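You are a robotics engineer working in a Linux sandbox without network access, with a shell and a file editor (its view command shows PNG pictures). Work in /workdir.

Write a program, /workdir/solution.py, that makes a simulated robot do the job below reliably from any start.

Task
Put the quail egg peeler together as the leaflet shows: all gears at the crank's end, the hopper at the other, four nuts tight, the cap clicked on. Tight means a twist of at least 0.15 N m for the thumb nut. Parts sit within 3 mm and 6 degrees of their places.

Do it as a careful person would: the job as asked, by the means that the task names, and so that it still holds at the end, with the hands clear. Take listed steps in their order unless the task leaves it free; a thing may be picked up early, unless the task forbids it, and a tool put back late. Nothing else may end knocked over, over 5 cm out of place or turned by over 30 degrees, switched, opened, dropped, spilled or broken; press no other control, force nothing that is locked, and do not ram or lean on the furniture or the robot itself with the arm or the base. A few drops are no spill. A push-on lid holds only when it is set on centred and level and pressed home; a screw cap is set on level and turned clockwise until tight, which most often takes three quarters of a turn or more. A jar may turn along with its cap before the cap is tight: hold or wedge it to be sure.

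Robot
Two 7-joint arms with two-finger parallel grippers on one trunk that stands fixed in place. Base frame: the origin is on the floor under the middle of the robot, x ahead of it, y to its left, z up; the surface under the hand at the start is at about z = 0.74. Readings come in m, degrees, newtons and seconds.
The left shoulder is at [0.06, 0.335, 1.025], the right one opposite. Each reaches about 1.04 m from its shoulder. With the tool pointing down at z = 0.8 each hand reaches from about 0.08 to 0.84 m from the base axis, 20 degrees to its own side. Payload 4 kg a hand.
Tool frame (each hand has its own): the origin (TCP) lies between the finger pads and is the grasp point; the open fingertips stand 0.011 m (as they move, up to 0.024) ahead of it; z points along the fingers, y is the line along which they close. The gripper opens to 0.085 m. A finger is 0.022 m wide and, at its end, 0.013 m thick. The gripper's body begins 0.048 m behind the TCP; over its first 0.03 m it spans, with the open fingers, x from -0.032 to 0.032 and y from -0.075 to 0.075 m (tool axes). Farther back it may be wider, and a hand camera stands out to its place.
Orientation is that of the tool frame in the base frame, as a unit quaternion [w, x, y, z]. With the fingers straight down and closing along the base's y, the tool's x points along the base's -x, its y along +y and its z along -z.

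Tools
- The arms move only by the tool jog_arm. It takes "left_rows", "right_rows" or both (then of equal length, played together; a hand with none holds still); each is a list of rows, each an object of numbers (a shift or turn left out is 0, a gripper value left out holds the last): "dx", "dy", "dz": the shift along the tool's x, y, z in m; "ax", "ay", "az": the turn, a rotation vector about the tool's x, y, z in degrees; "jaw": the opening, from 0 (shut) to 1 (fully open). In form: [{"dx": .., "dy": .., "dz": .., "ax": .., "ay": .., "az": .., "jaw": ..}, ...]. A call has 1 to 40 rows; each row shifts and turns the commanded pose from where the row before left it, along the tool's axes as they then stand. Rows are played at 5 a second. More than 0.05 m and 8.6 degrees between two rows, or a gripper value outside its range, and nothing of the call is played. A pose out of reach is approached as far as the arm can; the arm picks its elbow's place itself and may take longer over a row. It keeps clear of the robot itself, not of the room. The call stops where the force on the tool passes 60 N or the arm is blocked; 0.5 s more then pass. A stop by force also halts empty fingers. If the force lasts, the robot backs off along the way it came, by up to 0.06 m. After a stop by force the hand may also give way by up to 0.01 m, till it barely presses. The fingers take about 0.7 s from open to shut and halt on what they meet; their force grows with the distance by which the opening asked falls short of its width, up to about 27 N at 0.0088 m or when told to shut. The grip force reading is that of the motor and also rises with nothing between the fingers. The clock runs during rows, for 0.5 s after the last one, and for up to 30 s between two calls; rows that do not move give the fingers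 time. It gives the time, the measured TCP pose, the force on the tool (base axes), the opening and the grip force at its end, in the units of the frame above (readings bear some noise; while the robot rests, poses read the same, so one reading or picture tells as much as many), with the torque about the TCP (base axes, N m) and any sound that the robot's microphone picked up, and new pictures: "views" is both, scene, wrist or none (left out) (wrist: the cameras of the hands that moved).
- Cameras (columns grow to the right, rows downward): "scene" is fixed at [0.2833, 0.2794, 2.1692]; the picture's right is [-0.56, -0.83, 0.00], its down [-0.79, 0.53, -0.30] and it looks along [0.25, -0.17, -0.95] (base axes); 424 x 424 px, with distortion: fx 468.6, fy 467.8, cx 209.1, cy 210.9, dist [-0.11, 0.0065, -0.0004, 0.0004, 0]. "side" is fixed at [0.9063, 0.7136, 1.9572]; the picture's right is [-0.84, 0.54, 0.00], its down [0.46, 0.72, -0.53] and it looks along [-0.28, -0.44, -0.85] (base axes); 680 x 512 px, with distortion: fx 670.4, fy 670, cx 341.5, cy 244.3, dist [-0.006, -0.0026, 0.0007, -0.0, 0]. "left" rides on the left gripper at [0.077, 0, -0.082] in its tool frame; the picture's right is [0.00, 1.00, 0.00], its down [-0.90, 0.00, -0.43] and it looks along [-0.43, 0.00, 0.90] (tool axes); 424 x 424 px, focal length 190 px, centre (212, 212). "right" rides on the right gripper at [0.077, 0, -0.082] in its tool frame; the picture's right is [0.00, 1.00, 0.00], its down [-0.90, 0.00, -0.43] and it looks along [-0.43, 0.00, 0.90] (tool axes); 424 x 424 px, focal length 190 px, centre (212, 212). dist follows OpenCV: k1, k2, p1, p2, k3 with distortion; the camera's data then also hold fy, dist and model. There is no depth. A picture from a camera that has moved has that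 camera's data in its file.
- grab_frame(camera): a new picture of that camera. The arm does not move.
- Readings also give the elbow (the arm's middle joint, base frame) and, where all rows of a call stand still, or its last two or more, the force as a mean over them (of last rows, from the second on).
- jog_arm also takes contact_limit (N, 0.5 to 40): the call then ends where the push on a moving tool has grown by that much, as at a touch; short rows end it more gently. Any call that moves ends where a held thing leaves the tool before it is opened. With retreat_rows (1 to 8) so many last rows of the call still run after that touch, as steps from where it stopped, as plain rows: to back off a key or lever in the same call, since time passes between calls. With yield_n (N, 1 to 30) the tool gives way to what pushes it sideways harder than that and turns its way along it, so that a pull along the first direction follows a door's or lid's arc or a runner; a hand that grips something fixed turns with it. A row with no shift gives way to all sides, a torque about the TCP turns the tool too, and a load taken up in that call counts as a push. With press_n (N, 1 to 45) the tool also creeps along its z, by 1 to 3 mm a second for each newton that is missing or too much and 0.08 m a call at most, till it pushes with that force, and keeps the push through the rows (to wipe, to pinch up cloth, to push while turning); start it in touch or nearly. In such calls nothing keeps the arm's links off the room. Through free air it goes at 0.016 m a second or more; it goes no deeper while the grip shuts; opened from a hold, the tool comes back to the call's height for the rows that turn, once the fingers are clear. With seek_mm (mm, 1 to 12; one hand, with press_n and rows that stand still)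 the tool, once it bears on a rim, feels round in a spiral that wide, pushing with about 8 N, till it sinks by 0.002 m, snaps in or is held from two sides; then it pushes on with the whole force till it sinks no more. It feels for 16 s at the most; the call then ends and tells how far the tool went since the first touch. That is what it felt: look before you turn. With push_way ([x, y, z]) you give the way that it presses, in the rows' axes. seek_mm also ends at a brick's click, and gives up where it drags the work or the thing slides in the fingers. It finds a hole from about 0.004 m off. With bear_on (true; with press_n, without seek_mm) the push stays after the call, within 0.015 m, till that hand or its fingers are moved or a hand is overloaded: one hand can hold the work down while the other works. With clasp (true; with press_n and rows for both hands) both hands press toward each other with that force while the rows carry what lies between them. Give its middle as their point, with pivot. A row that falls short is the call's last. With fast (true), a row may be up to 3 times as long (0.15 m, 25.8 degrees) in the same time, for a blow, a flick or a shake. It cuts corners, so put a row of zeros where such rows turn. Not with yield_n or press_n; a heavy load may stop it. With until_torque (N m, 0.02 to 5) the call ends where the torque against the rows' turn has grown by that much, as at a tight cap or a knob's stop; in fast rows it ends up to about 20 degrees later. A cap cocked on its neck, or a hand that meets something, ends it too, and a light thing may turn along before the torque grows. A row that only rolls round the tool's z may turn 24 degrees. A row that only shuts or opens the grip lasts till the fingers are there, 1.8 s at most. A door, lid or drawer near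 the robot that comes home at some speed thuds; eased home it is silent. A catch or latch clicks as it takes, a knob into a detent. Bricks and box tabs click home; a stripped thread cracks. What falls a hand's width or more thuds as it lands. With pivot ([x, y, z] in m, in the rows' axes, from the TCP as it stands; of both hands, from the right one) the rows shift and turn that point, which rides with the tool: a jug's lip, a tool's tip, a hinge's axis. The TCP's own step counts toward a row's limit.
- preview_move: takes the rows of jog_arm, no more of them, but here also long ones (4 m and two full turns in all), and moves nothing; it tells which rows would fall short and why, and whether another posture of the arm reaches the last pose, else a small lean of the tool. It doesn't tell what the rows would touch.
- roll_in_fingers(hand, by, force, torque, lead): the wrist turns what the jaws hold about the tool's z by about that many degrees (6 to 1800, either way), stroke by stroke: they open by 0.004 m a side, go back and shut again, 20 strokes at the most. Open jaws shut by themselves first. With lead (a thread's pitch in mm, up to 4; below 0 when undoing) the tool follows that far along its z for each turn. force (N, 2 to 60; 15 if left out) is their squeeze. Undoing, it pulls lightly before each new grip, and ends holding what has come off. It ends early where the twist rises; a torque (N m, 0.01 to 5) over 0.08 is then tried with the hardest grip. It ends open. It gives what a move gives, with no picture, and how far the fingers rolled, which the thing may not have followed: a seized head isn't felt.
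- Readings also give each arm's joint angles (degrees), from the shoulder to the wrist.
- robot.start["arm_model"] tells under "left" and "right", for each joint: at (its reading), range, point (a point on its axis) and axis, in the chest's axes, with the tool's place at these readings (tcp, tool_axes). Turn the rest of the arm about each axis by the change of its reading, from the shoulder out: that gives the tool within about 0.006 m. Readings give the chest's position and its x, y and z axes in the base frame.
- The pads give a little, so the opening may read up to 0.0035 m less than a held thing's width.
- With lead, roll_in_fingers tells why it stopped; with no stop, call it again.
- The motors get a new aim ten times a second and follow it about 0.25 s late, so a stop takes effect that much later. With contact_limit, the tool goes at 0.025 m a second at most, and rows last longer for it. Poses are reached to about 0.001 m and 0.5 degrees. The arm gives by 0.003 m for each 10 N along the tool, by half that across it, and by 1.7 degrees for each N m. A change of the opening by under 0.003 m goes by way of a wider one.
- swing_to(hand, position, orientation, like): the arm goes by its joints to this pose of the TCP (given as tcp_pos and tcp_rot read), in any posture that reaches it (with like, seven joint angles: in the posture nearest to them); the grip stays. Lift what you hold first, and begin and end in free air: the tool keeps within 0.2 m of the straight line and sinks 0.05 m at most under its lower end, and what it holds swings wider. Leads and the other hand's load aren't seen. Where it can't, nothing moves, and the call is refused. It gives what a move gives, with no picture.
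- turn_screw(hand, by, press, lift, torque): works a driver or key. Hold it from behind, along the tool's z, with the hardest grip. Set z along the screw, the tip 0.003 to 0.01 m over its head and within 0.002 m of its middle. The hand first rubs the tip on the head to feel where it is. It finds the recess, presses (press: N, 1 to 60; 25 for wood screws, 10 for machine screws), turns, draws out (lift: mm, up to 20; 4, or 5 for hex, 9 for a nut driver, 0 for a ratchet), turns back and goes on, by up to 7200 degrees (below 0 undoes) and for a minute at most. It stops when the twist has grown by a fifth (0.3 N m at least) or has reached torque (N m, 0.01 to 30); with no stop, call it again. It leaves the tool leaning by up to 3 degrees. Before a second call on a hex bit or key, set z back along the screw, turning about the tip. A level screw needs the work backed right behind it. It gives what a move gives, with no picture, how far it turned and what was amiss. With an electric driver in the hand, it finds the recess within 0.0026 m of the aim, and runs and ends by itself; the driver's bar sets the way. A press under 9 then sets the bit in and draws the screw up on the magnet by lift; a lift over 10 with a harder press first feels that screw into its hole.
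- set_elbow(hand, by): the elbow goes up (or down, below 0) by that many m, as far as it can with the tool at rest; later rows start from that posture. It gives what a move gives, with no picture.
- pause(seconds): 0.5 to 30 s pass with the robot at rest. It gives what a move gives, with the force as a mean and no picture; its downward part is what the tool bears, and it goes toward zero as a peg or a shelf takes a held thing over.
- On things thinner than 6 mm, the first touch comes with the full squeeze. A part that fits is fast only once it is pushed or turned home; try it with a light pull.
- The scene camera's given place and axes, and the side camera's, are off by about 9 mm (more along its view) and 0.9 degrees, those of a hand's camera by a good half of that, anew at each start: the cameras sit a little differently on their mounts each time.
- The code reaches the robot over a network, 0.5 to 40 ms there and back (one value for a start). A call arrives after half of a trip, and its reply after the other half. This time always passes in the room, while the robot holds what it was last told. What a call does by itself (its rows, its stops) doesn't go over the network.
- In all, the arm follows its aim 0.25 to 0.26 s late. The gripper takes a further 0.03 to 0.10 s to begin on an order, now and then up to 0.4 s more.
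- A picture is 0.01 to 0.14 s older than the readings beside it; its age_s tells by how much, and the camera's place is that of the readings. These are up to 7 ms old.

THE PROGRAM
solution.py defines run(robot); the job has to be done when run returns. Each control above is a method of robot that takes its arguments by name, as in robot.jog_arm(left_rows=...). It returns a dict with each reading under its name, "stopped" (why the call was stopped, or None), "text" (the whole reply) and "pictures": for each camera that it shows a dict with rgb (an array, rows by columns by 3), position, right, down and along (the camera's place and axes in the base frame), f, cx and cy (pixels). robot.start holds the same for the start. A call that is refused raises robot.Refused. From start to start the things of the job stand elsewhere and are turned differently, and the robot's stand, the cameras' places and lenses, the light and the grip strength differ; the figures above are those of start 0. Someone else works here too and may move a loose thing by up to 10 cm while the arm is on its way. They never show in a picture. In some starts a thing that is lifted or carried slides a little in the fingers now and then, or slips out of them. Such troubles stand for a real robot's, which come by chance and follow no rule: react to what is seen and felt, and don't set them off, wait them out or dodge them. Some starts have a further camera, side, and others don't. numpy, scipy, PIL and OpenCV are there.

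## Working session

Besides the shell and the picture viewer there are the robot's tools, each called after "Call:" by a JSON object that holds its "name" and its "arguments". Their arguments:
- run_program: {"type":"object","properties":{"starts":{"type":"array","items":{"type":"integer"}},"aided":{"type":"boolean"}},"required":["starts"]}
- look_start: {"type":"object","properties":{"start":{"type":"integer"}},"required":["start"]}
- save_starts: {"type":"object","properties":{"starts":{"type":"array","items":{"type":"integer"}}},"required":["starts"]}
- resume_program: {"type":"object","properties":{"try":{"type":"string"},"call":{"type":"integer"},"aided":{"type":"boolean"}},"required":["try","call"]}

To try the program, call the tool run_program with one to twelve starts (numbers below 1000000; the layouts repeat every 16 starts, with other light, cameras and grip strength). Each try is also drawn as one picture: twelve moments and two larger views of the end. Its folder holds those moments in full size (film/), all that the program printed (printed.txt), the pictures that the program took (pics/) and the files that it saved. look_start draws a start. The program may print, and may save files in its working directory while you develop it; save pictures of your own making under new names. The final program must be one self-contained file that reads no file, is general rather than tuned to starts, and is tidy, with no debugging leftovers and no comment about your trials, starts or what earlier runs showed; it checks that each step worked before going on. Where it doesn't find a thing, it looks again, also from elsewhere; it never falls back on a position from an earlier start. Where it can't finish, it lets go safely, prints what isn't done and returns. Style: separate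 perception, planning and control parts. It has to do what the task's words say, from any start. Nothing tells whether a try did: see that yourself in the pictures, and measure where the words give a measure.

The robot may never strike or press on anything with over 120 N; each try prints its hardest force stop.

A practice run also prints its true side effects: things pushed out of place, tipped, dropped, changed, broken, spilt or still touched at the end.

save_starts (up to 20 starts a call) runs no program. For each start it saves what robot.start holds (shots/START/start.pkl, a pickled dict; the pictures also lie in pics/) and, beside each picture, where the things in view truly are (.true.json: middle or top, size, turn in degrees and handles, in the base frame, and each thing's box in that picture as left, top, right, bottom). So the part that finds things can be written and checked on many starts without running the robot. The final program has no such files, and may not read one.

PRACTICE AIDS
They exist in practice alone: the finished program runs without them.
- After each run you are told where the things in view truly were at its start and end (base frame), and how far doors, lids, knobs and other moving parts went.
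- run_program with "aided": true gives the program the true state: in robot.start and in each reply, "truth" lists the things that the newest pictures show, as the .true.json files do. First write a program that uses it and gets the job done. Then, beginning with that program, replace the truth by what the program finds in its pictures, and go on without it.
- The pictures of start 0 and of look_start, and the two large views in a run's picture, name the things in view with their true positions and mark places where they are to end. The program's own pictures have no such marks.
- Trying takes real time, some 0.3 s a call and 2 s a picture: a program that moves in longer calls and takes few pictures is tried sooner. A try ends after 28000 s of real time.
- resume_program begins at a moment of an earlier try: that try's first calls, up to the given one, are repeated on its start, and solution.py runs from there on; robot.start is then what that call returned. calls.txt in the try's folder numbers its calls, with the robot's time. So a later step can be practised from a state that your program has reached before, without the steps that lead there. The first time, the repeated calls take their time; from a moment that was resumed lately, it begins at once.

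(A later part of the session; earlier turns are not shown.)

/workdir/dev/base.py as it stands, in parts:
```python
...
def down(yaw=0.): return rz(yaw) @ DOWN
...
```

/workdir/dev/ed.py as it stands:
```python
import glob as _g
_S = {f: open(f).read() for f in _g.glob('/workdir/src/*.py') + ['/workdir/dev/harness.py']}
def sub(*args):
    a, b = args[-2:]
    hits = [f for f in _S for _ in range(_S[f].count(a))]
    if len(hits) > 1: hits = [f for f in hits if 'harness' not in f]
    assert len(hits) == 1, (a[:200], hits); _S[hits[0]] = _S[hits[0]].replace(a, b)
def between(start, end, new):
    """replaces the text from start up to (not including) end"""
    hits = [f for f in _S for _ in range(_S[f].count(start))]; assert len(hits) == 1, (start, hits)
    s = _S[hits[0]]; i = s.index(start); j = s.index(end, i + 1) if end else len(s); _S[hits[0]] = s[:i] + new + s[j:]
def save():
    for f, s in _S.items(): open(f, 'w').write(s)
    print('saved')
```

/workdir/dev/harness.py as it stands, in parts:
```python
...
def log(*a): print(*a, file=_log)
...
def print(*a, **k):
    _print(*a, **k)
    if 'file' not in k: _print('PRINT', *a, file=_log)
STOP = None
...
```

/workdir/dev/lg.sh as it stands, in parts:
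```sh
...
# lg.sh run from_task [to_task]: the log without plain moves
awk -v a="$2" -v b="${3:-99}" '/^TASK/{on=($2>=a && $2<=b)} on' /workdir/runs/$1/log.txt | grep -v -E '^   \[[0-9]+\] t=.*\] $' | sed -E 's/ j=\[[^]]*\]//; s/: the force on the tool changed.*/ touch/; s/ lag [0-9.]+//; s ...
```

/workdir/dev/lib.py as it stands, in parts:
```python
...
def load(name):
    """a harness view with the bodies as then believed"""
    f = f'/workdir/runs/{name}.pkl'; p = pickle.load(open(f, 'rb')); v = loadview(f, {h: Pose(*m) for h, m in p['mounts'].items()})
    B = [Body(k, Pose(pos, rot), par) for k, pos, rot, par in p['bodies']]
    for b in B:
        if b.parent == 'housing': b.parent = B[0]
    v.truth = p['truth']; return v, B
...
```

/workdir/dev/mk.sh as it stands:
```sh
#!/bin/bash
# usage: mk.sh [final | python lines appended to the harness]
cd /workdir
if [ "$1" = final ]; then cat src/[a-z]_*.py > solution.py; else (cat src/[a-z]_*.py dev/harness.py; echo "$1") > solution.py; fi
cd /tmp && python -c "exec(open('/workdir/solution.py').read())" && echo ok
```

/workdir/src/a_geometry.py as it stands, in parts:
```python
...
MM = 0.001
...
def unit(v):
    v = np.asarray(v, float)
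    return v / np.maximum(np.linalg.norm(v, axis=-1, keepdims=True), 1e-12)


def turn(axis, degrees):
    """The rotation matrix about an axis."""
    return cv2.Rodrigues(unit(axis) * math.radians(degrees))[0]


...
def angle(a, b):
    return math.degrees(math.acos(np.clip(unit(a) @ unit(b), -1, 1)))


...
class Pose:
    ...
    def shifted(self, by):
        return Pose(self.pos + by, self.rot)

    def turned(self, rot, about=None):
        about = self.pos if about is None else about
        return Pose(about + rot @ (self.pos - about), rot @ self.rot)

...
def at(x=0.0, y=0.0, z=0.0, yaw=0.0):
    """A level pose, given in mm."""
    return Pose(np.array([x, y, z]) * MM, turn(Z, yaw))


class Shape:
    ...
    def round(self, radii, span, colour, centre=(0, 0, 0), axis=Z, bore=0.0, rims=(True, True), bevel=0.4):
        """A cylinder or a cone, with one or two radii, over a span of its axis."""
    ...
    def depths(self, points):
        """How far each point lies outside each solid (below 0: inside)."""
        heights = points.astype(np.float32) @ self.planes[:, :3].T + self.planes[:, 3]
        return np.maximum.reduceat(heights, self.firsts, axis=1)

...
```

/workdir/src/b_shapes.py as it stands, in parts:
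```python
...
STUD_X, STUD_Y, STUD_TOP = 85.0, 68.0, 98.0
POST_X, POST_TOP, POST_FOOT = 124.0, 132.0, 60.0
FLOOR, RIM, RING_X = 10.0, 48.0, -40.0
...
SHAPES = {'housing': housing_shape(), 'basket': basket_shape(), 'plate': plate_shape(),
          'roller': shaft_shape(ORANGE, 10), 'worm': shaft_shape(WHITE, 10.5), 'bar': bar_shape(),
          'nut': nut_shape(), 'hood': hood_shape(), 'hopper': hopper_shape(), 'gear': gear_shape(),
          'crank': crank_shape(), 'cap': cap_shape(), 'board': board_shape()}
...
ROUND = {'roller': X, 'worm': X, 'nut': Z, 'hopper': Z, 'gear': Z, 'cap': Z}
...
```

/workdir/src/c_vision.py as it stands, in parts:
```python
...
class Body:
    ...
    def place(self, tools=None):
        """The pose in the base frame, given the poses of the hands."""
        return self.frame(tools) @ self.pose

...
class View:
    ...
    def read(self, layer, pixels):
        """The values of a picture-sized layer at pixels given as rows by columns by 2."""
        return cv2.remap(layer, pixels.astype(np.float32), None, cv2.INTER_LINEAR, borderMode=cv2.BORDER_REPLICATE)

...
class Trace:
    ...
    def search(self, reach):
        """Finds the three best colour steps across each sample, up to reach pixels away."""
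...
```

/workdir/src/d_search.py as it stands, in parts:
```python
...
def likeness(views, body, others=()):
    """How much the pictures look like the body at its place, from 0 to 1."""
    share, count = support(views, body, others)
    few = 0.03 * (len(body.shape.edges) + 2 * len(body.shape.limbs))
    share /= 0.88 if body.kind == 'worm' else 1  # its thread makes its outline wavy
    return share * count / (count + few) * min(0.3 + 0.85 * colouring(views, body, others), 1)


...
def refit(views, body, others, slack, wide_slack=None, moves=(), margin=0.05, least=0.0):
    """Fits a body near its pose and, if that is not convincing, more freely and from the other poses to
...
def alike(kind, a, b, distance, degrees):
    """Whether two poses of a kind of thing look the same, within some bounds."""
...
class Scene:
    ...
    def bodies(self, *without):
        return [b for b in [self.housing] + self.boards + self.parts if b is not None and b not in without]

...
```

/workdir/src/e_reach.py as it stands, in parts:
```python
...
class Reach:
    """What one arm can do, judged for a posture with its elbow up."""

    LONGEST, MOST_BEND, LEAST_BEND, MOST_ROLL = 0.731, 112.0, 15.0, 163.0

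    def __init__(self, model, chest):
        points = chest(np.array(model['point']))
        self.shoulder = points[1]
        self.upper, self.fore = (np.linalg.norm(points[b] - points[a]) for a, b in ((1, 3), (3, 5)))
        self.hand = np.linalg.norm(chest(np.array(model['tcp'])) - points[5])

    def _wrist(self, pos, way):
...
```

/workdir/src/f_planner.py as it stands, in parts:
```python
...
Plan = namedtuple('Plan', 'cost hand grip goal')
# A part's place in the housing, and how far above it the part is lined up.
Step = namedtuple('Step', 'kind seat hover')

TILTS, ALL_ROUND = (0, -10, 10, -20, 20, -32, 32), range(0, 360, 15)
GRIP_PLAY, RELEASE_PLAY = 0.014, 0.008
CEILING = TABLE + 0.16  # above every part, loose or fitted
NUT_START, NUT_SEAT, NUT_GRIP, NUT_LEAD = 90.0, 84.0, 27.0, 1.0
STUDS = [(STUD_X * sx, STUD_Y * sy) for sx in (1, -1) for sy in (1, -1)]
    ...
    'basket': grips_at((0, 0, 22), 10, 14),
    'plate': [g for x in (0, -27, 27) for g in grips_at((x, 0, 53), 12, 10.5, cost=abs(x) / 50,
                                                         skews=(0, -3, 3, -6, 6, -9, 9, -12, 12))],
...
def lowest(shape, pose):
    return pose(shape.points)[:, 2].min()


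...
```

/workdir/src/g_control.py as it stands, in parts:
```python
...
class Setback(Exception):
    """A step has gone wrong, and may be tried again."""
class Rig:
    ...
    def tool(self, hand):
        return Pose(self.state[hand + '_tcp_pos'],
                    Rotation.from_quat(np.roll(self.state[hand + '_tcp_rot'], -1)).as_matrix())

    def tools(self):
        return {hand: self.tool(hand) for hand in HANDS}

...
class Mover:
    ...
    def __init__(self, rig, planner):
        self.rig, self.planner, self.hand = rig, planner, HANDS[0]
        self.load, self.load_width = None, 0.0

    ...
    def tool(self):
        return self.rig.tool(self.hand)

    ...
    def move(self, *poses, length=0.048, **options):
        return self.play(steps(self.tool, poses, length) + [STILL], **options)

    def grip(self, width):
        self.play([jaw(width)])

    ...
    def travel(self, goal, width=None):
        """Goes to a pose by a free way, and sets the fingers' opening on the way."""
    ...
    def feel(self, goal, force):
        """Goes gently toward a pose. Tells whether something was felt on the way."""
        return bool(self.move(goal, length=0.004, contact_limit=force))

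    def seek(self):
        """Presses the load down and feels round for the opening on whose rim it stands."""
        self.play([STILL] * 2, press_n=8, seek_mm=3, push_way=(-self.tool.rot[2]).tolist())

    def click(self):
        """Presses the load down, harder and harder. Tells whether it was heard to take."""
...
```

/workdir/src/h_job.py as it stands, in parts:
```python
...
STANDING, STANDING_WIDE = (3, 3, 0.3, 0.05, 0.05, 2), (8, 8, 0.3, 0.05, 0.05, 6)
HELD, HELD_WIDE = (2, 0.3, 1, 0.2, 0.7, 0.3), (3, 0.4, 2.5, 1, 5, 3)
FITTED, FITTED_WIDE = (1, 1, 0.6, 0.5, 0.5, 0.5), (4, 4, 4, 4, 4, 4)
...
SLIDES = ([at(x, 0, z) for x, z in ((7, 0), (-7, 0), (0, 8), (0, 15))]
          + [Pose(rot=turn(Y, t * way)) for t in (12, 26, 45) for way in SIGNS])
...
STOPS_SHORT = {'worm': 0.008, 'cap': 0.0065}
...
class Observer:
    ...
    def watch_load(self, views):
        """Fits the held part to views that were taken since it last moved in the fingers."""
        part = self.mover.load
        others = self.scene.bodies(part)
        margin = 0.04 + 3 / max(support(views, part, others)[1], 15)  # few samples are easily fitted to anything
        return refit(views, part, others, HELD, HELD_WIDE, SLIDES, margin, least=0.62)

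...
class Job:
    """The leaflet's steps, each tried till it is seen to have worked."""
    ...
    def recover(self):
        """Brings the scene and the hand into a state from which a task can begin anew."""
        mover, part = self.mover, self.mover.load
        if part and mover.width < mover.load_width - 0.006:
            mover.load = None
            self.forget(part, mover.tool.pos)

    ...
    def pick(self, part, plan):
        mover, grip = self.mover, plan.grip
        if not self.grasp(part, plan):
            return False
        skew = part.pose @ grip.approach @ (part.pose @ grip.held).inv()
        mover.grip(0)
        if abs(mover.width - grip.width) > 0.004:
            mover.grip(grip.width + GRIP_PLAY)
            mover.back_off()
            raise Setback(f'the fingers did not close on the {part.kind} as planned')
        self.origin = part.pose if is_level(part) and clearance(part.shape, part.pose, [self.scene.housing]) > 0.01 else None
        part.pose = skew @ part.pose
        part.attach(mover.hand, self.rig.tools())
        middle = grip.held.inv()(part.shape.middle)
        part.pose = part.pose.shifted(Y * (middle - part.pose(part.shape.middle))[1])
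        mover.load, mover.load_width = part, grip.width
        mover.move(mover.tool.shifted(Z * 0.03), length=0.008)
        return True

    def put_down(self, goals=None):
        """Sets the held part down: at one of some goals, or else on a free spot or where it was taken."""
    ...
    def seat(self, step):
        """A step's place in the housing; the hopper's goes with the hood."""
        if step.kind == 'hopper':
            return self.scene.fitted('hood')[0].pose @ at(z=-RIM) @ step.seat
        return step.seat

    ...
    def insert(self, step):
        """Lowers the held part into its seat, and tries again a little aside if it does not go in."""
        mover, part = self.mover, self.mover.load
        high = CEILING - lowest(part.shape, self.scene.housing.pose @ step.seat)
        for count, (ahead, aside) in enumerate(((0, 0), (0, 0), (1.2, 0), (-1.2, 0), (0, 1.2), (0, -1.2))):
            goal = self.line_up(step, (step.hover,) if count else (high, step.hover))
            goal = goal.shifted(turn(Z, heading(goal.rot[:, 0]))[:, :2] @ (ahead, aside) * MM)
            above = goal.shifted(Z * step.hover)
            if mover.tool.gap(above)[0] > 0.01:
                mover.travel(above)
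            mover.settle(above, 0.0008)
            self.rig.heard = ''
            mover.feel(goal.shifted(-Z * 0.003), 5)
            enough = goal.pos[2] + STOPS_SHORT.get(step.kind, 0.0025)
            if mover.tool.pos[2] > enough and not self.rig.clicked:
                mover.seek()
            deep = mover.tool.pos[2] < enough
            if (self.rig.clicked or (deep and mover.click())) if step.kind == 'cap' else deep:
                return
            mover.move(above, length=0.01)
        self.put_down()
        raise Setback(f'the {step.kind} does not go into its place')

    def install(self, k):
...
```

```bash
cd /workdir && awk '/MODE/{on=1} on&&/PRINT/{exit} on' runs/021_start49/log.txt | grep -v "picture\|watch_h" | sed -E 's/ j=\[[^]]*\]//; s/ Tz=[-0-9.]+//; s/the commanded pose.*//; s/the force on the tool changed.*/touch/' | cut -c1-170 | head -60
```

```text
MODE own (1.6, 0)
   [84] t=220.7 14 r [511.4, 47.8, 855.3] w=11.9 F=[1.7, 0.2, 0.8] stopped in row 11 (right hand): touch
  touch at 37.1 [-0.1  0.3]
   [85] t=221.6 2 r [510.8, 48.3, 856.1] w=11.9 F=[3.0, -0.8, 1.7] 
   [86] t=222.5 2 r [510.9, 47.9, 856.1] w=11.9 F=[1.8, 1.2, 1.7] 
   [87] t=223.4 2 r [511.4, 48.3, 855.6] w=11.9 F=[0.8, -2.6, 2.2] 
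   [88] t=224.3 2 r [511.0, 47.9, 856.0] w=11.9 F=[4.0, 0.1, 1.6] 
   [89] t=225.3 2 r [511.7, 47.5, 855.0] w=11.9 F=[1.4, 0.5, 1.5] 
   [90] t=226.2 2 r [511.3, 48.6, 855.3] w=11.9 F=[1.6, -1.7, 1.9] 
   [91] t=227.1 2 r [510.5, 46.9, 856.3] w=11.9 F=[1.7, 0.6, 0.8] 
   [92] t=228.0 2 r [511.7, 48.0, 855.0] w=11.9 F=[0.1, -1.7, 3.1] 
   [93] t=228.9 2 r [510.7, 48.4, 855.9] w=11.9 F=[3.3, -0.2, 0.9] 
   [94] t=229.8 2 r [511.3, 46.9, 855.3] w=11.9 F=[2.7, 1.1, 2.4] 
   [95] t=230.7 2 r [511.9, 48.4, 854.7] w=11.9 F=[1.1, -2.8, 3.1] 
   [96] t=231.6 2 r [510.8, 47.4, 855.7] w=11.9 F=[4.4, 1.4, 1.2] 
   [97] t=232.5 2 r [512.3, 47.6, 854.5] w=11.9 F=[0.6, -0.2, 1.0] 
   [98] t=233.4 2 r [511.7, 48.3, 854.7] w=11.9 F=[4.0, -2.2, 1.6] 
   [99] t=234.3 2 r [511.2, 46.5, 855.2] w=11.9 F=[2.0, 2.1, 0.6] 
  end at 37.0 [-0.3 -1. ]
   [100] t=235.4 3 r [509.3, 45.5, 865.1] w=11.9 F=[0.3, 0.0, -0.1] 
   [101] t=238.1 10 r [513.9, 47.6, 865.3] w=11.9 F=[-0.9, -0.3, -1.2] 
  refit plate 0.81 n=83 in hand moved [0.5, 0.5, -0.3] [0.1, 0.2, -0.1] true-fit [1.3, -0.2, -0.7] yaw -2.0 tilt 0 0.1s
   [103] t=239.3 2 r [515.6, 47.0, 866.1] w=11.9 F=[-0.1, 0.6, -1.5] 
MODE own (-1.6, 0)
   [104] t=241.7 14 r [516.0, 47.3, 855.9] w=11.9 F=[0.1, -0.5, 0.0] stopped in row 9 (right hand): touch
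  touch at 38.2 [1.  0.3]
   [105] t=242.6 2 r [514.3, 48.1, 855.0] w=11.9 F=[-0.7, 1.0, 0.6] 
   [106] t=243.5 2 r [515.5, 46.8, 855.0] w=11.9 F=[-0.9, 0.6, 1.1] 
   [107] t=244.4 2 r [516.7, 47.4, 854.9] w=11.9 F=[-0.8, -0.9, 2.3] 
   [108] t=245.3 2 r [514.1, 47.1, 854.9] w=11.9 F=[-0.4, 1.1, -0.3] 
   [109] t=246.2 2 r [514.2, 47.5, 854.8] w=11.9 F=[-5.4, -0.4, 3.5] 
   [110] t=247.1 2 r [514.5, 48.4, 855.2] w=11.9 F=[-4.8, -0.4, 1.8] 
   [111] t=248.0 2 r [514.5, 46.9, 855.1] w=11.9 F=[-1.2, 2.1, -0.8] 
   [112] t=248.9 2 r [514.6, 47.8, 855.3] w=11.9 F=[-6.0, -1.3, 3.8] 
   [113] t=249.8 2 r [513.9, 47.4, 854.9] w=11.9 F=[-0.6, 1.2, -0.8] 
   [114] t=250.7 2 r [513.9, 47.0, 854.7] w=11.9 F=[-4.2, 1.0, 3.3] 
   [115] t=251.6 2 r [514.6, 48.5, 854.9] w=11.9 F=[-4.8, -1.5, 3.1] 
   [116] t=252.5 2 r [513.9, 46.8, 854.6] w=11.9 F=[0.9, 1.5, -0.7] 
   [117] t=253.4 2 r [514.3, 47.2, 854.9] w=11.9 F=[-6.9, -0.5, 5.0] 
   [118] t=254.3 2 r [514.0, 48.3, 854.6] w=11.9 F=[-1.3, 0.3, 1.1] 
   [119] t=255.2 2 r [513.9, 46.9, 854.8] w=11.9 F=[-2.1, 1.9, -0.2] 
  end at 37.1 [-1.1 -0.1]
   [120] t=256.4 3 r [515.1, 44.3, 864.0] w=11.9 F=[-0.9, -1.0, -0.7] 
   [121] t=259.0 10 r [512.1, 46.4, 867.6] w=11.9 F=[-0.3, -0.7, -0.7] 
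  refit plate 0.78 n=85 in hand moved [0.2, -0.2, -0.6] [0.0, -0.0, -0.1] true-fit [1.0, -0.9, -0.8] yaw -2.0 tilt 1 0.8s
   [123] t=260.9 2 r [514.5, 45.7, 864.9] w=11.9 F=[-0.6, 0.4, -0.2] 
MODE own (0, 1.8)
   [124] t=263.1 13 r [514.6, 47.0, 855.2] w=11.9 F=[-0.7, 1.6, -1.2] stopped in row 8 (right hand): touch
  touch at 38.0 [0.8 1.6]
   [125] t=264.0 2 r [514.2, 47.1, 854.7] w=11.9 F=[-0.9, 1.1, 2.2] 
   [126] t=264.9 2 r [513.6, 46.6, 854.5] w=11.9 F=[-2.1, 2.8, 1.8] 
   [127] t=265.8 2 r [513.9, 47.0, 854.5] w=11.9 F=[-3.1, -0.4, 2.9] 
   [128] t=266.7 2 r [513.7, 46.3, 854.4] w=11.9 F=[0.7, 1.7, -0.5] 
   [129] t=267.6 2 r [513.8, 46.5, 854.4] w=11.9 F=[-6.1, 0.9, 4.1] 
   [130] t=268.5 2 r [513.3, 47.3, 854.3] w=11.9 F=[-3.0, -0.8, 1.5] 
   [131] t=269.4 2 r [513.4, 46.4, 854.2] w=11.9 F=[-1.7, 2.3, -1.1] 
   [132] t=270.3 2 r [513.9, 47.4, 854.3] w=11.9 F=[-6.1, -1.6, 4.9] 
   [133] t=271.2 2 r [512.9, 46.9, 853.6] w=11.9 F=[0.8, 0.2, -0.4] 
   [134] t=272.1 2 r [513.2, 46.5, 853.7] w=11.9 F=[-2.3, 2.0, 1.3] 
   [135] t=273.1 2 r [513.2, 48.0, 853.9] w=11.9 F=[-4.2, -1.4, 3.2] 
```

```bash
cd /workdir && awk '/MODE/{on=1} on&&/PRINT/{exit} on' runs/021_start49/log.txt | grep "MODE\|touch at\|end at\|first touch\|refit plate\|watch_h\|left the" | sed -E 's/ j=\[[^]]*\]//; s/ Tz=[-0-9.]+//; s/the commanded pose.*//; s/the force on the tool changed.*/touch/' | cut -c1-250 | tail -n +9; grep -n "left the tool" runs/021_start49/log.txt | head -2 | cut -c1-200; grep -B3 -m1 "PRINT" runs/021_start49/log.txt | cut -c1-220
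```

```text
  refit plate 0.78 n=85 in hand moved [0.2, -0.2, -0.6] [0.0, -0.0, -0.1] true-fit [1.0, -0.9, -0.8] yaw -2.0 tilt 1 0.8s
  watch_housing True [  0.88 458.  ] [536.6, -38.3, 740.3] yaw 88.0 tilt [-0.0, 0.0] true-fit [-0.2, -0.7, -0.3] yaw 88.0 tilt 0 0s
MODE own (0, 1.8)
  touch at 38.0 [0.8 1.6]
  end at 36.5 [-0.5  0.6]
  refit plate 0.81 n=84 in hand moved [0.8, 0.0, -0.2] [-0.0, 0.0, 0.1] true-fit [1.5, -1.0, -1.4] yaw -2.0 tilt 1 0.1s
  watch_housing True [  0.87 434.  ] [536.5, -38.1, 740.1] yaw 88.0 tilt [-0.0, 0.0] true-fit [-0.1, -0.9, -0.1] yaw 88.0 tilt 0 0s
MODE own (1.3, -1.5)
  touch at 39.1 [-1.  -0.6]
  end at 35.8 [-1.8 -0.6]
  refit plate 0.82 n=85 in hand moved [-0.4, 0.0, -0.4] [0.1, -0.0, -0.2] true-fit [1.7, -0.7, -1.3] yaw -2.0 tilt 1 0.1s
  watch_housing True [  0.87 447.6 ] [536.8, -38.2, 740.2] yaw 88.0 tilt [-0.0, 0.0] true-fit [-0.4, -0.8, -0.2] yaw 88.0 tilt 0 0s
MODE s3 (1.6, 0)
  touch at 37.8 [ 0.6 -0.3]
   [155] t=304.9 2 r [512.4, 47.6, 819.0] w=11.9 F=[-0.1, 0.0, 0.9] the right tool went since the first touch: [-0.0012, -0.0003, -0.0352] | stopped in row 2 (right hand): it sank and bears again, or is held from two sides; 
  end at 2.5 [-0.5  0.2]
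  refit plate 0.77 n=87 in hand moved [0.4, -0.2, 0.0] [0.0, -0.2, -0.1] true-fit [2.2, -0.7, -2.2] yaw -2.0 tilt 1 0.7s
  watch_housing True [  0.87 441.  ] [536.4, -38.5, 740.3] yaw 87.9 tilt [-0.0, 0.0] true-fit [-0.0, 0.5, -0.3] yaw 88.0 tilt 0 0s
MODE s3 (-1.6, 0)
  touch at 37.8 [ 0.3 -0.8]
   [162] t=331.6 2 r [515.3, 47.3, 843.3] w=11.9 F=[-0.1, -0.8, 1.8] the right tool went since the first touch: [-0.0014, 0.0008, -0.0109]
  end at 26.7 [-1.   0.1]
  refit plate 0.75 n=94 in hand moved [-1.9, -0.1, -3.4] [0.1, -7.6, 0.3] true-fit [2.4, -0.3, -1.4] yaw -2.0 tilt 9 0.7s
  watch_housing True [  0.86 445.  ] [536.5, -38.4, 740.3] yaw 87.9 tilt [-0.0, 0.0] true-fit [-0.0, 0.3, -0.3] yaw 88.0 tilt 0 0s
   [166] t=343.0 25 r [690.9, 52.6, 832.0] w=0.2 F=[0.4, -0.3, -0.5] heard: thud | stopped in row 25 (right hand): the held thing left the tool; 
135:   [166] t=343.0 25 r [690.9, 52.6, 832.0] w=0.2 F=[0.4, -0.3, -0.5] Tz=-0.01 j=[27, 73, -12, 19, 5, 84, 60] heard: thud | stopped in row 25 (right hand): the held thing left the tool; the command
  watch_housing True [  0.86 445.  ] [536.5, -38.4, 740.3] yaw 87.9 tilt [-0.0, 0.0] true-fit [-0.0, 0.3, -0.3] yaw 88.0 tilt 0 0s
   [166] t=343.0 25 r [690.9, 52.6, 832.0] w=0.2 F=[0.4, -0.3, -0.5] Tz=-0.01 j=[27, 73, -12, 19, 5, 84, 60] heard: thud | stopped in row 25 (right hand): the held thing left the tool; the commanded pose is now the measu
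   [167] t=343.7 1 r [690.5, 52.5, 831.6] w=0.2 F=[0.0, -0.9, 0.2] Tz=0.01 j=[27, 73, -12, 19, 5, 84, 60] 
PRINT While fitting the plate: the plate has left the fingers.
```

```bash
cd /workdir && cat > dev/t24.py <<'E'
# error of the held part relative to the housing, in the tool's frame, as grasped and after the in-hand fits
exec(open('/workdir/dev/lib.py').read())
import re,collections
D=collections.defaultdict(list)
def terr(T,b,tools):
    c=b.place(tools)(b.shape.middle); T=[t for t in T or [] if b.kind in t['name'].split()[-1]]
    if not T: return None
    e=min((t['centre']-c for t in T),key=np.linalg.norm); return e if np.linalg.norm(e)<0.006 else None
for f in sorted(sum((glob.glob(f'/workdir/runs/{p}_*/log.txt') for p in sys.argv[1:]),[])):
    run=f.split('/')[-2]
    for t in open(f).read().split('TASK ')[1:]:
        m=re.match(r'\d+ fitting the (\w+)',t)
        if not m or 'PRINT' in t: continue
        pics=re.findall(r'picture (v\d+).*\n  refit \w+ [\d.]+ n=\d+ in hand moved \[([^\]]*)\]',t)[:2]
        if len(pics)<2: continue
        v,B=load(f'{run}/{pics[0][0]}'); v2,B2=load(f'{run}/{pics[1][0]}'); b=[x for x in B if x.held][0]
        e=terr(v2.truth,b,v2.tools); h=terr(v2.truth,B2[0],v2.tools)
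        if e is None or h is None: continue
        R=v2.tools[v2.hand].rot; e=R.T@(e-h)*1000; mv=sum(np.array(eval(p[1])) for p in pics)
        D[m[1]].append(np.r_[e,e-mv])
for k,v in D.items():
    v=np.array(v); print(f'{k:7}{len(v):3} grasped',np.round(v[:,:3].mean(0),2),np.round(v[:,:3].std(0),2),' fitted',np.round(v[:,3:].mean(0),2),np.round(v[:,3:].std(0),2))
E
python dev/t24.py 018 019 020
```

```text
basket  11 grasped [ 0.25  0.42 -0.15] [0.61 0.75 0.75]  fitted [ 0.17  0.21 -0.37] [0.6  0.56 0.69]
plate   22 grasped [0.1  0.33 0.07] [0.86 0.8  0.52]  fitted [0.07 0.14 0.33] [0.72 0.74 0.63]
roller  22 grasped [-0.08 -0.11  0.69] [0.63 0.58 0.72]  fitted [ 0.1  -0.13  0.31] [0.51 0.44 0.52]
worm    11 grasped [-0.24  0.16  0.56] [0.69 0.71 0.27]  fitted [ 0.03 -0.01  1.03] [0.45 0.73 0.62]
bar     19 grasped [-0.51  0.27  0.15] [0.98 0.56 1.99]  fitted [-0.24 -0.22 -0.35] [0.77 0.45 1.38]
nut     24 grasped [-0.53  0.23  0.16] [0.69 0.81 0.74]  fitted [-0.18  0.08  0.23] [0.67 0.72 0.95]
hood     6 grasped [-0.08 -0.19 -0.09] [0.77 0.97 0.2 ]  fitted [ 0.37 -0.34  0.07] [0.52 0.41 0.52]
hopper   7 grasped [ 0.19 -0.54 -0.1 ] [0.51 0.8  0.51]  fitted [ 0.07 -0.67  0.42] [0.72 0.53 1.05]
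crank    7 grasped [0.14 1.04 0.01] [0.79 1.13 0.48]  fitted [0.13 0.6  0.35] [0.82 0.95 0.75]
gear     6 grasped [ 0.12  0.26 -0.24] [0.71 1.16 0.25]  fitted [0.19 0.19 0.08] [0.64 0.62 1.06]
```

```bash
cd /workdir && cat > /tmp/e.py <<'E'
exec(open('dev/ed.py').read())
between('''# A part's place in the housing, and how far above''', '''TILTS, ALL_ROUND''', '''

class Step(namedtuple('Step', 'kind seat entry')):
    """A part's place in the housing, and how far above it the part may first meet something."""

    @property
    def hover(self):
        return self.entry + 0.01


''')
between('''STEPS = ([Step('basket\'''', '''def grips_at''', '''STEPS = ([Step('basket', at(0, 0, FLOOR), 0.038)]
         + [Step('plate', at(STUD_X * way, 0, FLOOR, 90), 0.038) for way in (1, -1)]
         + [Step('roller', at(1.3, 27 * way, 58), 0.02) for way in (1, -1)]
         + [Step('worm', at(1.3, 0, 66), 0.018)]
         + [Step('bar', at(STUD_X * way, 0, 76, 90), 0.022) for way in (1, -1)]
         + [Step('nut', at(x, y, NUT_START), 0.008) for x, y in STUDS]
         + [Step('hood', at(0, 0, RIM), 0.036), Step('hopper', at(RING_X, 0, 100.5), 0.016),
            Step('gear', at(POST_X, 0, POST_FOOT), 0.072), Step('crank', at(POST_X, 0, 108), 0.024),
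            Step('cap', at(POST_X, 0, 122), 0.011)])


''')
between('''    def insert(self, step):''', '''    def install(self''', '''    def lower(self, step, goal, height):
        """Lowers the held part from a height over its seat. Tells whether it has gone in."""
        mover, enough = self.mover, goal.pos[2] + STOPS_SHORT.get(step.kind, 0.0025)
        for gap in (0.009, 0.0055, 0.0025):  # each stage makes good what the joints' friction left of the last
            mover.move(goal.shifted(Z * (height + gap)), length=0.005)
        self.rig.heard = ''
        mover.feel(goal.shifted(-Z * 0.003), 3, length=0.0015)
        if enough < mover.tool.pos[2] < goal.pos[2] + step.entry - 0.005 and not self.rig.clicked:
            mover.feel(goal.shifted(-Z * 0.003), 6.5, length=0.0015)
        if step.kind in BORED and mover.tool.pos[2] > enough and not self.rig.clicked:
            mover.seek()
        deep = mover.tool.pos[2] < enough
        return (self.rig.clicked or (deep and mover.click())) if step.kind == 'cap' else deep

    def insert(self, step):
        """Brings the held part into its seat; where it meets a rim, it is lifted and tried a little aside."""
        mover, tries = self.mover, 2 if step.kind in BORED else 5
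        high = CEILING - lowest(mover.load.shape, self.scene.housing.pose @ step.seat)
        for first in range(0, 3 * tries, tries):
            aim, height = self.line_up(step, (step.hover,) if first else (high, step.hover)), step.entry
            if mover.tool.gap(aim.shifted(Z * step.hover))[0] > 0.01:
                mover.travel(aim.shifted(Z * step.hover))
            for k in range(first, first + tries):
                aside = turn(Z, 137.5 * k) @ X * 0.55 * MM * math.sqrt(k)
                goal = aim.turned(turn(Z, 0.4 * (0, 0, 0, 1, -1)[k % 5])).shifted(aside)
                if self.lower(step, goal, height):
                    return
                height = min(mover.tool.pos[2] - aim.pos[2], step.entry + 0.004)
                mover.move(mover.tool.shifted(Z * 0.004), length=0.004)
            mover.move(mover.tool.shifted(Z * (aim.pos[2] + step.hover - mover.tool.pos[2])), length=0.01)
        self.put_down()
        raise Setback(f'the {step.kind} does not go into its place')

''')
sub("STOPS_SHORT = {", "BORED = ('nut', 'hopper', 'gear', 'crank', 'cap')\nSTOPS_SHORT = {")
sub("# How far above their seats some parts are when first felt, and how loosely some lie till they are held down.", "# The parts that go on a pin or into a ring, how far above their seats some parts are when they are\n# first felt, and how loosely some lie till they are held down.")
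sub('''    def feel(self, goal, force):''', '''    def feel(self, goal, force, length=0.004):''')
sub("self.move(goal, length=0.004, contact_limit=force)", "self.move(goal, length=length, contact_limit=force)")
sub('''        able = (stretch < self.LONGEST)''', '''        span = pos - rot[..., 2] * self.hand - self.shoulder
        across = np.degrees(np.arctan2(-span[..., 1] * np.sign(self.shoulder[1]), span[..., 0]))
        cost += (np.maximum(across - 48, 0) / 5) ** 2  # the trunk is in the way of an arm that reaches far across it
        able = (across < self.MOST_ACROSS) & (stretch < self.LONGEST)''')
sub("LONGEST, MOST_BEND, LEAST_BEND, MOST_ROLL = 0.731, 112.0, 15.0, 163.0", "LONGEST, MOST_BEND, LEAST_BEND, MOST_ROLL, MOST_ACROSS = 0.731, 112.0, 15.0, 163.0, 62.0")
save()
E
python /tmp/e.py && cat > dev/x1.py <<'E'
RESUME=('020_start49',3,70); STOP=10
_line_up=Job.line_up; _bias=iter([(1.5,0),(0,1.3),(1.2,-1.2),(-1.4,0.8),(1,1.2),(1.3,0),(-1,-1.2)]); _cur=[None,None]
def line_up(self, step, heights):
    a=_line_up(self, step, heights)
    if _cur[0] is not step: _cur[:]=step,next(_bias)
    return a.shifted(np.r_[_cur[1],0]*MM)
Job.line_up=line_up
E
dev/mk.sh "$(cat dev/x1.py)"
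```

```text
saved
ok
```

Call:
{"name": "resume_program", "arguments": {"try": "020_start49", "call": 70, "aided": true}}

```text
start 49: the program ran to its end; ended at 577 s after 253 calls; force stops 0; side effects: none; picture: runs/022_start49/film.png
truly, at the start (base frame, m): peeler housing middle [0.611, -0.006, 0.806], turned 88.0 degrees; shell basket middle [0.531, 0.296, 0.765], turned -76.0 degrees; bearing plate middle [0.717, -0.22, 0.781], turned -88.0 degrees; clamp bar middle [0.482, -0.288, 0.76], turned -88.0 degrees; bearing plate middle [0.72, -0.344, 0.781], turned -88.0 degrees; clamp bar middle [0.526, -0.287, 0.76], turned -88.0 degrees; rubber roller middle [0.571, -0.289, 0.766], turned -88.0 degrees; rubber roller middle [0.617, -0.288, 0.766], turned -88.0 degrees; feed worm middle [0.663, -0.286, 0.766], turned -88.0 degrees; peeler hood middle [0.675, 0.323, 0.782], turned -93.0 degrees; egg hopper middle [0.684, 0.191, 0.771], turned -93.0 degrees; crown gear middle [0.573, 0.166, 0.772], turned -2.0 degrees; crank middle [0.41, 0.366, 0.767], turned -14.0 degrees; thumb nut middle [0.434, -0.219, 0.755], turned 137.0 degrees; thumb nut middle [0.433, -0.26, 0.755], turned -88.0 degrees; thumb nut middle [0.41, -0.31, 0.755], turned 65.0 degrees
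truly, at the end (base frame, m): peeler housing middle [0.537, -0.024, 0.806], turned 88.0 degrees; shell basket middle [0.538, -0.038, 0.767], turned -92.0 degrees; bearing plate middle [0.534, -0.123, 0.783], turned -2.0 degrees; clamp bar middle [0.54, 0.047, 0.82], turned -2.0 degrees; bearing plate middle [0.54, 0.047, 0.783], turned 178.0 degrees; clamp bar middle [0.534, -0.124, 0.82], turned 178.0 degrees; rubber roller middle [0.564, -0.034, 0.798], turned 88.0 degrees; rubber roller middle [0.51, -0.035, 0.798], turned 88.0 degrees; feed worm middle [0.537, -0.033, 0.806], turned 88.0 degrees; peeler hood middle [0.675, 0.323, 0.782], turned -93.0 degrees; egg hopper middle [0.684, 0.191, 0.771], turned -93.0 degrees; crown gear middle [0.573, 0.166, 0.772], turned -2.0 degrees; crank middle [0.41, 0.366, 0.767], turned -14.0 degrees; thumb nut middle [0.432, -0.219, 0.755], turned 137.0 degrees; thumb nut middle [0.432, -0.26, 0.755], turned -88.0 degrees; thumb nut middle [0.409, -0.31, 0.755], turned 65.0 degrees
While fitting the plate: the plate does not go into its place.
The peeler is put together.
```

```bash
cd /workdir && grep "TASK\|feel.*\] \[\|PRINT\|in hand\|left the" runs/022_start49/log.txt | sed -E 's/ j=\[[^]]*\]//; s/, /,/g; s/-0\.0/0/g' | cut -c1-130 | head -70
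```

```text
TASK 3 fitting the plate (1,) after call 70 t=0 wall 19:10:48
  refit plate 0.78 n=91 in hand moved [0.0,-0.1,-0.4] [-0.1,0.0,0.0] true-fit [0.4,0.5,-0.1] yaw -2.0 tilt 1 0.7s
  refit plate 0.76 n=86 in hand moved [0.5,0.3,-0.2] [-0.1,0.2,0.1] true-fit [0.4,0.4,-0.7] yaw -2.0 tilt 1 0.7s
  feel: True off [-0.8,0.5,40.9] [86.2,-0.5,47.9] yaw 90.2 tilt [0.1,-0.5]
  feel: True off [-0.4,-0.1,39.5] [85.3,-0.6,46.5] yaw 90.3 tilt [0.0,0.2]
  feel: True off [0.4,0.2,40.8] [84.3,-1.8,47.8] yaw 90.1 tilt [0.1,0.2]
  feel: True off [0.9,-0.9,40.2] [85.4,-3.1,47.3] yaw 90.2 tilt [-0.1,-0.3]
  feel: True off [0.4,0.0,39.5] [84.6,-1.2,46.7] yaw 89.3 tilt [-0.3,-0.1]
  refit plate 0.82 n=84 in hand moved [0.9,0.1,-0.8] [0,-0.2,0] true-fit [1.8,0.0,-1.4] yaw -2.0 tilt 1 0.1s
  feel: True off [0.3,-1.3,41.0] [82.9,-2.8,48.0] yaw 89.7 tilt [0.0,0.0]
  feel: True off [0.5,0.4,40.9] [86.6,-1.7,48.0] yaw 89.7 tilt [-0.1,0.0]
  feel: True off [-1.0,0.5,40.0] [84.4,0.1,47.1] yaw 89.7 tilt [-0.1,-0.3]
  feel: True off [0.1,-0.6,39.7] [85.5,-3.3,46.8] yaw 90.9 tilt [-0.2,-0.1]
  feel: True off [-1.0,0.2,38.7] [85.6,0.9,45.8] yaw 89.9 tilt [-0.1,0.1]
  refit plate 0.79 n=87 in hand moved [0.5,0,-0.7] [0,-0.5,0] true-fit [1.7,-0.4,-1.8] yaw -2.0 tilt 1 0.5s
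  feel: True off [-0.4,0.4,41.6] [84.0,-1.4,48.4] yaw 89.9 tilt [0.4,-0.1]
  feel: True off [0.8,0.4,41.1] [87.1,-2.7,48.1] yaw 89.9 tilt [0.0,0.1]
  feel: True off [1.6,0.2,41.0] [84.1,-1.4,48.0] yaw 89.9 tilt [0.0,0.1]
  feel: True off [-0.5,0.6,40.2] [85.0,-3.3,47.4] yaw 90.3 tilt [-0.4,0.3]
  feel: True off [-1.7,-1.0,40.2] [85.2,1.5,47.2] yaw 89.4 tilt [0.0,0.1]
  feel: True off [-0.3,2.0,7.7] [74.8,-151.7,2.4] yaw -177.9 tilt [0.3,-0.1]
PRINT While fitting the plate: the plate does not go into its place.
  refit plate 0.81 n=90 in hand moved [-0.1,-0.1,-0.2] [0.0,-0.2,-0.1] true-fit [1.3,0.0,0] yaw 178.0 tilt 1 0.1s
  refit plate 0.78 n=88 in hand moved [0.5,0,-0.4] [0.0,0.2,-0.1] true-fit [0.4,-0.3,-0.4] yaw 178.0 tilt 0 0.8s
  feel: True off [-2.0,0.2,3.1] [85.0,0.7,10.1] yaw -90.2 tilt [0.1,0.3]
TASK 4 fitting the plate (2,) after call 186 t=352 wall 19:13:41
  refit plate 0.83 n=79 in hand moved [0.3,-0.3,-0.6] [-0.1,0.0,-0.1] true-fit [1.1,-0.6,-0.4] yaw -2.0 tilt 0 0.1s
  refit plate 0.82 n=80 in hand moved [0.3,-0.1,-0.1] [0,0.1,0] true-fit [0.8,-0.6,-0.7] yaw -2.0 tilt 0 0.1s
  feel: True off [-0.6,-0.6,3.7] [-84.7,0.3,10.7] yaw 90.0 tilt [-0.2,0.3]
TASK 5 fitting the roller (3,) after call 204 t=384 wall 19:14:12
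  refit roller 0.79 n=129 in hand moved [-0.1,-0.5,0.1] [0.0,0.2,0.0] true-fit [1.0,0.3,0.5] yaw 88.0 tilt 11 0.9s
  refit roller 0.80 n=129 in hand moved [0.2,0.2,-0.3] [0,0.1,-0.1] true-fit [0.7,-0.2,-0.3] yaw 88.0 tilt 11 0.9s
  feel: True off [-0.9,0,18.6] [0.0,26.6,73.7] yaw 0.1 tilt [0.0,0.2]
  feel: True off [0.3,-0.2,20.4] [0.4,25.8,75.4] yaw 0.1 tilt [0,-0.2]
  feel: True off [-0.4,-0.1,3.1] [-0.7,26.1,58.1] yaw 0.1 tilt [0,-0.2]
TASK 6 fitting the roller (4,) after call 232 t=429 wall 19:14:48
  refit roller 0.71 n=123 in hand moved [-0.8,0.4,2.6] [0,-0.2,-0.2] true-fit [0.8,-0.8,-1.0] yaw 88.0 tilt 12 0.7s
  refit roller 0.78 n=125 in hand moved [-0.3,0,0.2] [0.0,0.2,0.1] true-fit [-0.1,-0.5,-0.5] yaw 88.0 tilt 12 0.8s
  feel: True off [-0.3,-0.3,20.2] [1.8,-25.4,75.2] yaw 0 tilt [-0.3,-0.2]
  feel: True off [0.4,0.7,19.7] [3.1,-25.5,74.7] yaw -0.2 tilt [0,0.2]
  feel: True off [-0.1,0.2,20.0] [1.4,-25.5,75.0] yaw -0.2 tilt [0.1,0.0]
  feel: True off [0.4,0.0,3.1] [2.9,-26.6,58.1] yaw 0.4 tilt [0,-0.2]
TASK 7 fitting the worm (5,) after call 264 t=478 wall 19:15:29
  refit worm 0.67 n=133 in hand moved [0.6,0.3,-0.9] [0.0,-0.3,0.5] true-fit [-0.7,0,-1.1] yaw 87.0 tilt 12 1.0s
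  refit worm 0.67 n=135 in hand moved [0.1,-0.1,0.1] [0.0,-0.5,-0.1] true-fit [0.3,-0.1,-1.3] yaw 88.0 tilt 11 1.0s
  feel: True off [-0.4,0.2,8.5] [2.8,-0.6,71.5] yaw 0.0 tilt [-0.2,-0.2]
TASK 8 fitting the bar (6,) after call 281 t=509 wall 19:16:01
  refit bar 0.82 n=62 in hand moved [0.5,0.3,-0.2] [0.0,-0.1,0] true-fit [0.3,-0.1,-0.2] yaw -2.0 tilt 0 0.1s
  refit bar 0.81 n=61 in hand moved [0.0,0.2,-0.3] [0.0,-0.1,0.1] true-fit [0.4,-0.5,-0.4] yaw -2.0 tilt 0 0.1s
  feel: True off [-0.6,0.8,24.2] [85.8,-0.7,97.3] yaw 90.1 tilt [-0.1,0.0]
  feel: True off [-0.3,0.4,3.8] [85.7,-0.7,76.9] yaw 90.1 tilt [-0.1,0.4]
TASK 9 fitting the bar (7,) after call 304 t=542 wall 19:16:31
  refit bar 0.79 n=55 in hand moved [-0.2,-0.2,-0.5] [0,-0.1,-0.1] true-fit [1.0,0.2,-0.9] yaw 178.0 tilt 0 0.7s
  refit bar 0.80 n=56 in hand moved [-1.2,0.0,0.6] [0.0,-0.6,0.1] true-fit [1.6,-0.1,-2.5] yaw 177.0 tilt 3 0.1s
  feel: True off [0.5,0.6,7.0] [-85.7,0.5,79.9] yaw -90.0 tilt [0.1,0.1]
  feel: False off [0.3,0.5,3.8] [-85.7,0.5,76.9] yaw -90.0 tilt [-0.3,0]
TASK 10 fitting the nut (8,) after call 322 t=572 wall 19:17:00
PRINT The peeler is put together.
```

```bash
cd /workdir && python - <<'E'
import glob,re
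for f in sorted(sum((glob.glob(f'/workdir/runs/{p}_*/log.txt') for p in ('018','019','020')),[])):
    out=[]
    for t in open(f).read().split('TASK ')[1:]:
        if not re.match(r'\d+ fitting the plate',t): continue
        g=re.search(r'(left|right) cost ([\d.]+) grip \[([-\d.]+).*tilt (\d+) skew (\d+)',t)
        s=[','.join(f'{float(x)*1000:.0f}' for x in q.split(',')) for q in re.findall(r'first touch: \[([^\]]*)\]',t)]
        out.append(f'{g[1][0]} c{g[2]} x{float(g[3]):.0f} t{g[4]} s{g[5]} {s or ""}')
    if out: print(f.split('/')[-2],' | '.join(out))
E
grep -n "021_start49" -r dev/*.py | head -1; ls runs/021_start49/film | head -20; grep -n " 16[4-8] \|^16[4-8]" runs/021_start49/calls.txt | cut -c1-200
```

```text
018_start22 r c5.5 x-30 t10 s0  | r c0.9 x0 t0 s0 ['-1,-1,-0']
018_start24 r c6.7 x-27 t0 s3  | r c5.9 x-30 t10 s3 ['-5,-8,-16', '0,0,-35']
018_start29 r c18.0 x-30 t10 s9  | r c12.0 x0 t0 s9 ['-2,-0,-38']
019_start34 l c16.6 x37 t32 s6  | r c5.3 x0 t0 s3 
019_start35 r c5.1 x-27 t0 s0 ['-2,-3,-0'] | r c1.7 x27 t0 s0 
019_start36 r c7.7 x-27 t0 s3 ['1,-0,-32'] | r c3.5 x0 t0 s3 
019_start37 r c6.3 x-27 t0 s3 ['-6,-1,-12'] | r c5.0 x-3 t10 s3 
019_start39 r c6.9 x27 t0 s3 ['-0,-1,-36'] | r c3.3 x0 t0 s3 
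019_start43 r c6.8 x-27 t0 s3 ['2,2,-38'] | r c5.2 x-30 t10 s3 
020_start49 r c4.9 x27 t0 s0 ['-3,-1,-12', '-2,0,0']
020_start50 l c16.4 x37 t32 s6  | r c5.1 x0 t0 s3 
020_start51 r c5.0 x-27 t0 s0  | r c1.8 x27 t0 s0 
020_start52 r c6.8 x-27 t0 s3  | r c5.1 x-3 t10 s3 
020_start55 r c6.6 x27 t0 s3  | r c3.0 x0 t0 s3 
020_start58 r c4.6 x27 t0 s0  | r c0.8 x0 t0 s0 
00_0s.png
01_58s.png
02_127s.png
03_182s.png
04_253s.png
05_371s.png
06_460s.png
07_643s.png
08_899s.png
09_1120s.png
10_1323s.png
11_1527s.png
164:164 335.5 s jog_arm
165:165 335.5 s grab_frame
166:166 343.0 s jog_arm
167:167 343.7 s jog_arm
168:168 349.3 s jog_arm
```

```bash
cd /workdir && cat > /tmp/e.py <<'E'
exec(open('dev/ed.py').read())
sub("def lower(self, step, goal, height):", "def lower(self, step, goal, height, seek):")
sub("if step.kind in BORED and mover.tool.pos[2] > enough", "if seek and mover.tool.pos[2] > enough")
sub('''where it meets a rim, it is lifted and tried a little aside."""''', '''where it meets a rim, it is lifted and tried a little aside.
        Feeling round comes last for a long part, which it may turn in the fingers."""''')
sub("2 if step.kind in BORED else 5", "2 if step.kind in BORED else 4")
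sub('''                goal = aim.turned(turn(Z, 0.4 * (0, 0, 0, 1, -1)[k % 5])).shifted(aside)
                if self.lower(step, goal, height):''', '''                last = k == first + tries - 1
                if self.lower(step, aim if last and tries > 2 else aim.shifted(aside), height, last or step.kind in BORED):''')
sub("aside = turn(Z, 137.5 * k) @ X * 0.55 * MM * math.sqrt(k)", "aside = turn(Z, 137.5 * k) @ X * 0.6 * MM * math.sqrt(k) * (k > first)")
sub("aim if last and tries > 2 else aim.shifted(aside), height", "aim.shifted(aside), height")
sub("cost=abs(x) / 50,", "cost=abs(x) / 7,")
sub('''        part = self.mover.load
        others = self.scene.bodies(part)
''', '''        mover, part = self.mover, self.mover.load
        others, part.pose = self.scene.bodies(part), mover.hold
''')
sub('''        return refit(views, part, others, HELD, HELD_WIDE, SLIDES, margin, least=0.62)''', '''        rating = refit(views, part, others, HELD, HELD_WIDE, SLIDES, margin, least=0.62)
        if not alike(part.kind, part.pose, mover.hold, 0.0015, 1.5):
            mover.hold = part.pose
        return rating''')
sub('''"""Fits the held part to views that were taken since it last moved in the fingers."""''', '''"""Fits the held part, beginning where it was last known to lie in the fingers. Returns its likeness."""''')
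sub("self.load, self.load_width = None, 0.0", "self.load, self.load_width, self.hold = None, 0.0, None")
sub("mover.load, mover.load_width = part, grip.width", "mover.load, mover.load_width, mover.hold = part, grip.width, part.pose")
sub("HELD, HELD_WIDE = (2, 0.3, 1, 0.2, 0.7, 0.3)", "HELD, HELD_WIDE = (1.5, 0.3, 1, 0.2, 0.7, 0.3)")
save()
E
python /tmp/e.py; cat > /tmp/h.py <<'E'
exec(open('/workdir/dev/lib.py').read())
from scipy.spatial import ConvexHull
rng=np.random.default_rng(0)
for k in ('basket','plate','roller','bar','nut','hood','hopper','gear','crank','cap'):
    s=SHAPES[k]; P=rng.uniform(s.low,s.high,(200000,3)); c=P[s.depths(P).min(1)<0].mean(0)
    H=ConvexHull(s.points); N=H.equations
    # roll down the potential from random directions
    D=unit(rng.normal(size=(1500,3))); Q=s.points-c
    for it in range(400):
        h=(D@Q.T); j=h.argmax(1); g=Q[j]-D*h.max(1)[:,None]; D=unit(D-unit(g)*0.03*(1-it/400))
    keys={}
    for d in D:
        if ROUND.get(k) is Z: key=(round(angle(d,-Z)/3)*3,)
        elif ROUND.get(k) is X: key=(round(angle(d,X)),)
        else: key=tuple(np.round(d*20)/20+0)
        keys.setdefault(key,[]).append(d)
    print(k,np.round(c*1000,1),[(tuple(map(float,a)),round(len(b)/15),round(float(angle(np.median(b,0),-Z) if len(a)>1 else np.median([angle(x,-Z) for x in b])),1)) for a,b in sorted(keys.items(),key=lambda x:-len(x[1])) if len(b)>20])
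E
python /tmp/h.py
```

```text
saved
basket [ 0.1 -0.   7.7] [((0.0, 0.0, -1.0), 43, 0.0), ((0.0, 0.0, 1.0), 18, 180.0), ((0.0, -0.25, 0.95), 11, 165.4), ((0.0, 0.25, 0.95), 11, 165.4), ((0.0, -1.0, 0.0), 6, 90.0), ((0.0, 1.0, 0.0), 5, 90.0), ((-1.0, 0.0, 0.0), 3, 90.0), ((1.0, 0.0, 0.0), 2, 90.0)]
plate [-0.   0.  31.5] [((0.0, -1.0, 0.0), 42, 90.0), ((0.0, 1.0, 0.0), 42, 90.0), ((0.0, 0.0, 1.0), 5, 180.0), ((0.0, 0.0, -1.0), 5, 0.0), ((1.0, 0.0, 0.0), 2, 90.0), ((-1.0, 0.0, 0.0), 1, 90.0)]
roller [ 9.2 -0.   0. ] [((91.0,), 99, 91.3)]
bar [-0.1  0.   4. ] [((0.0, 0.0, 1.0), 19, 180.0), ((0.0, 0.0, -1.0), 18, 0.0), ((0.0, -1.0, 0.0), 9, 90.0), ((0.0, 1.0, 0.0), 7, 90.0)]
nut [-0.   0.   8.3] [((90.0,), 39, 90.0), ((180.0,), 28, 180.0), ((0.0,), 20, 0.0), ((36.0,), 13, 36.5)]
hood [-8.2 -0.3 42.5] [((0.15, 0.0, 1.0), 43, 170.1), ((0.0, 0.0, -1.0), 25, 0.0), ((0.0, 1.0, 0.0), 11, 90.0), ((0.0, -1.0, 0.0), 9, 90.0), ((-1.0, 0.0, 0.0), 7, 90.0), ((1.0, 0.0, 0.0), 5, 90.0)]
hopper [-0.  -0.  28.4] [((72.0,), 72, 72.3), ((180.0,), 22, 180.0), ((0.0,), 6, 0.0)]
gear [ 0.   0.  24.2] [((54.0,), 40, 54.7), ((126.0,), 40, 126.4), ((90.0,), 12, 90.0), ((0.0,), 4, 0.0), ((180.0,), 3, 180.0)]
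crank [32.   0.  12.5] [((0.05, 1.0, 0.0), 33, 90.0), ((0.05, -1.0, 0.0), 31, 90.0), ((0.0, 0.0, -1.0), 19, 0.0), ((-0.4, 0.1, 0.9), 3, 156.7), ((-0.4, -0.1, 0.9), 3, 156.7), ((-0.35, 0.35, 0.85), 2, 150.4), ((-0.3, -0.45, 0.85), 2, 146.5), ((-0.35, -0.35, 0.85), 2, 150.4)]
cap [-0. -0.  8.] [((90.0,), 65, 90.0), ((0.0,), 16, 0.0), ((141.0,), 14, 141.5), ((180.0,), 6, 180.0)]
```

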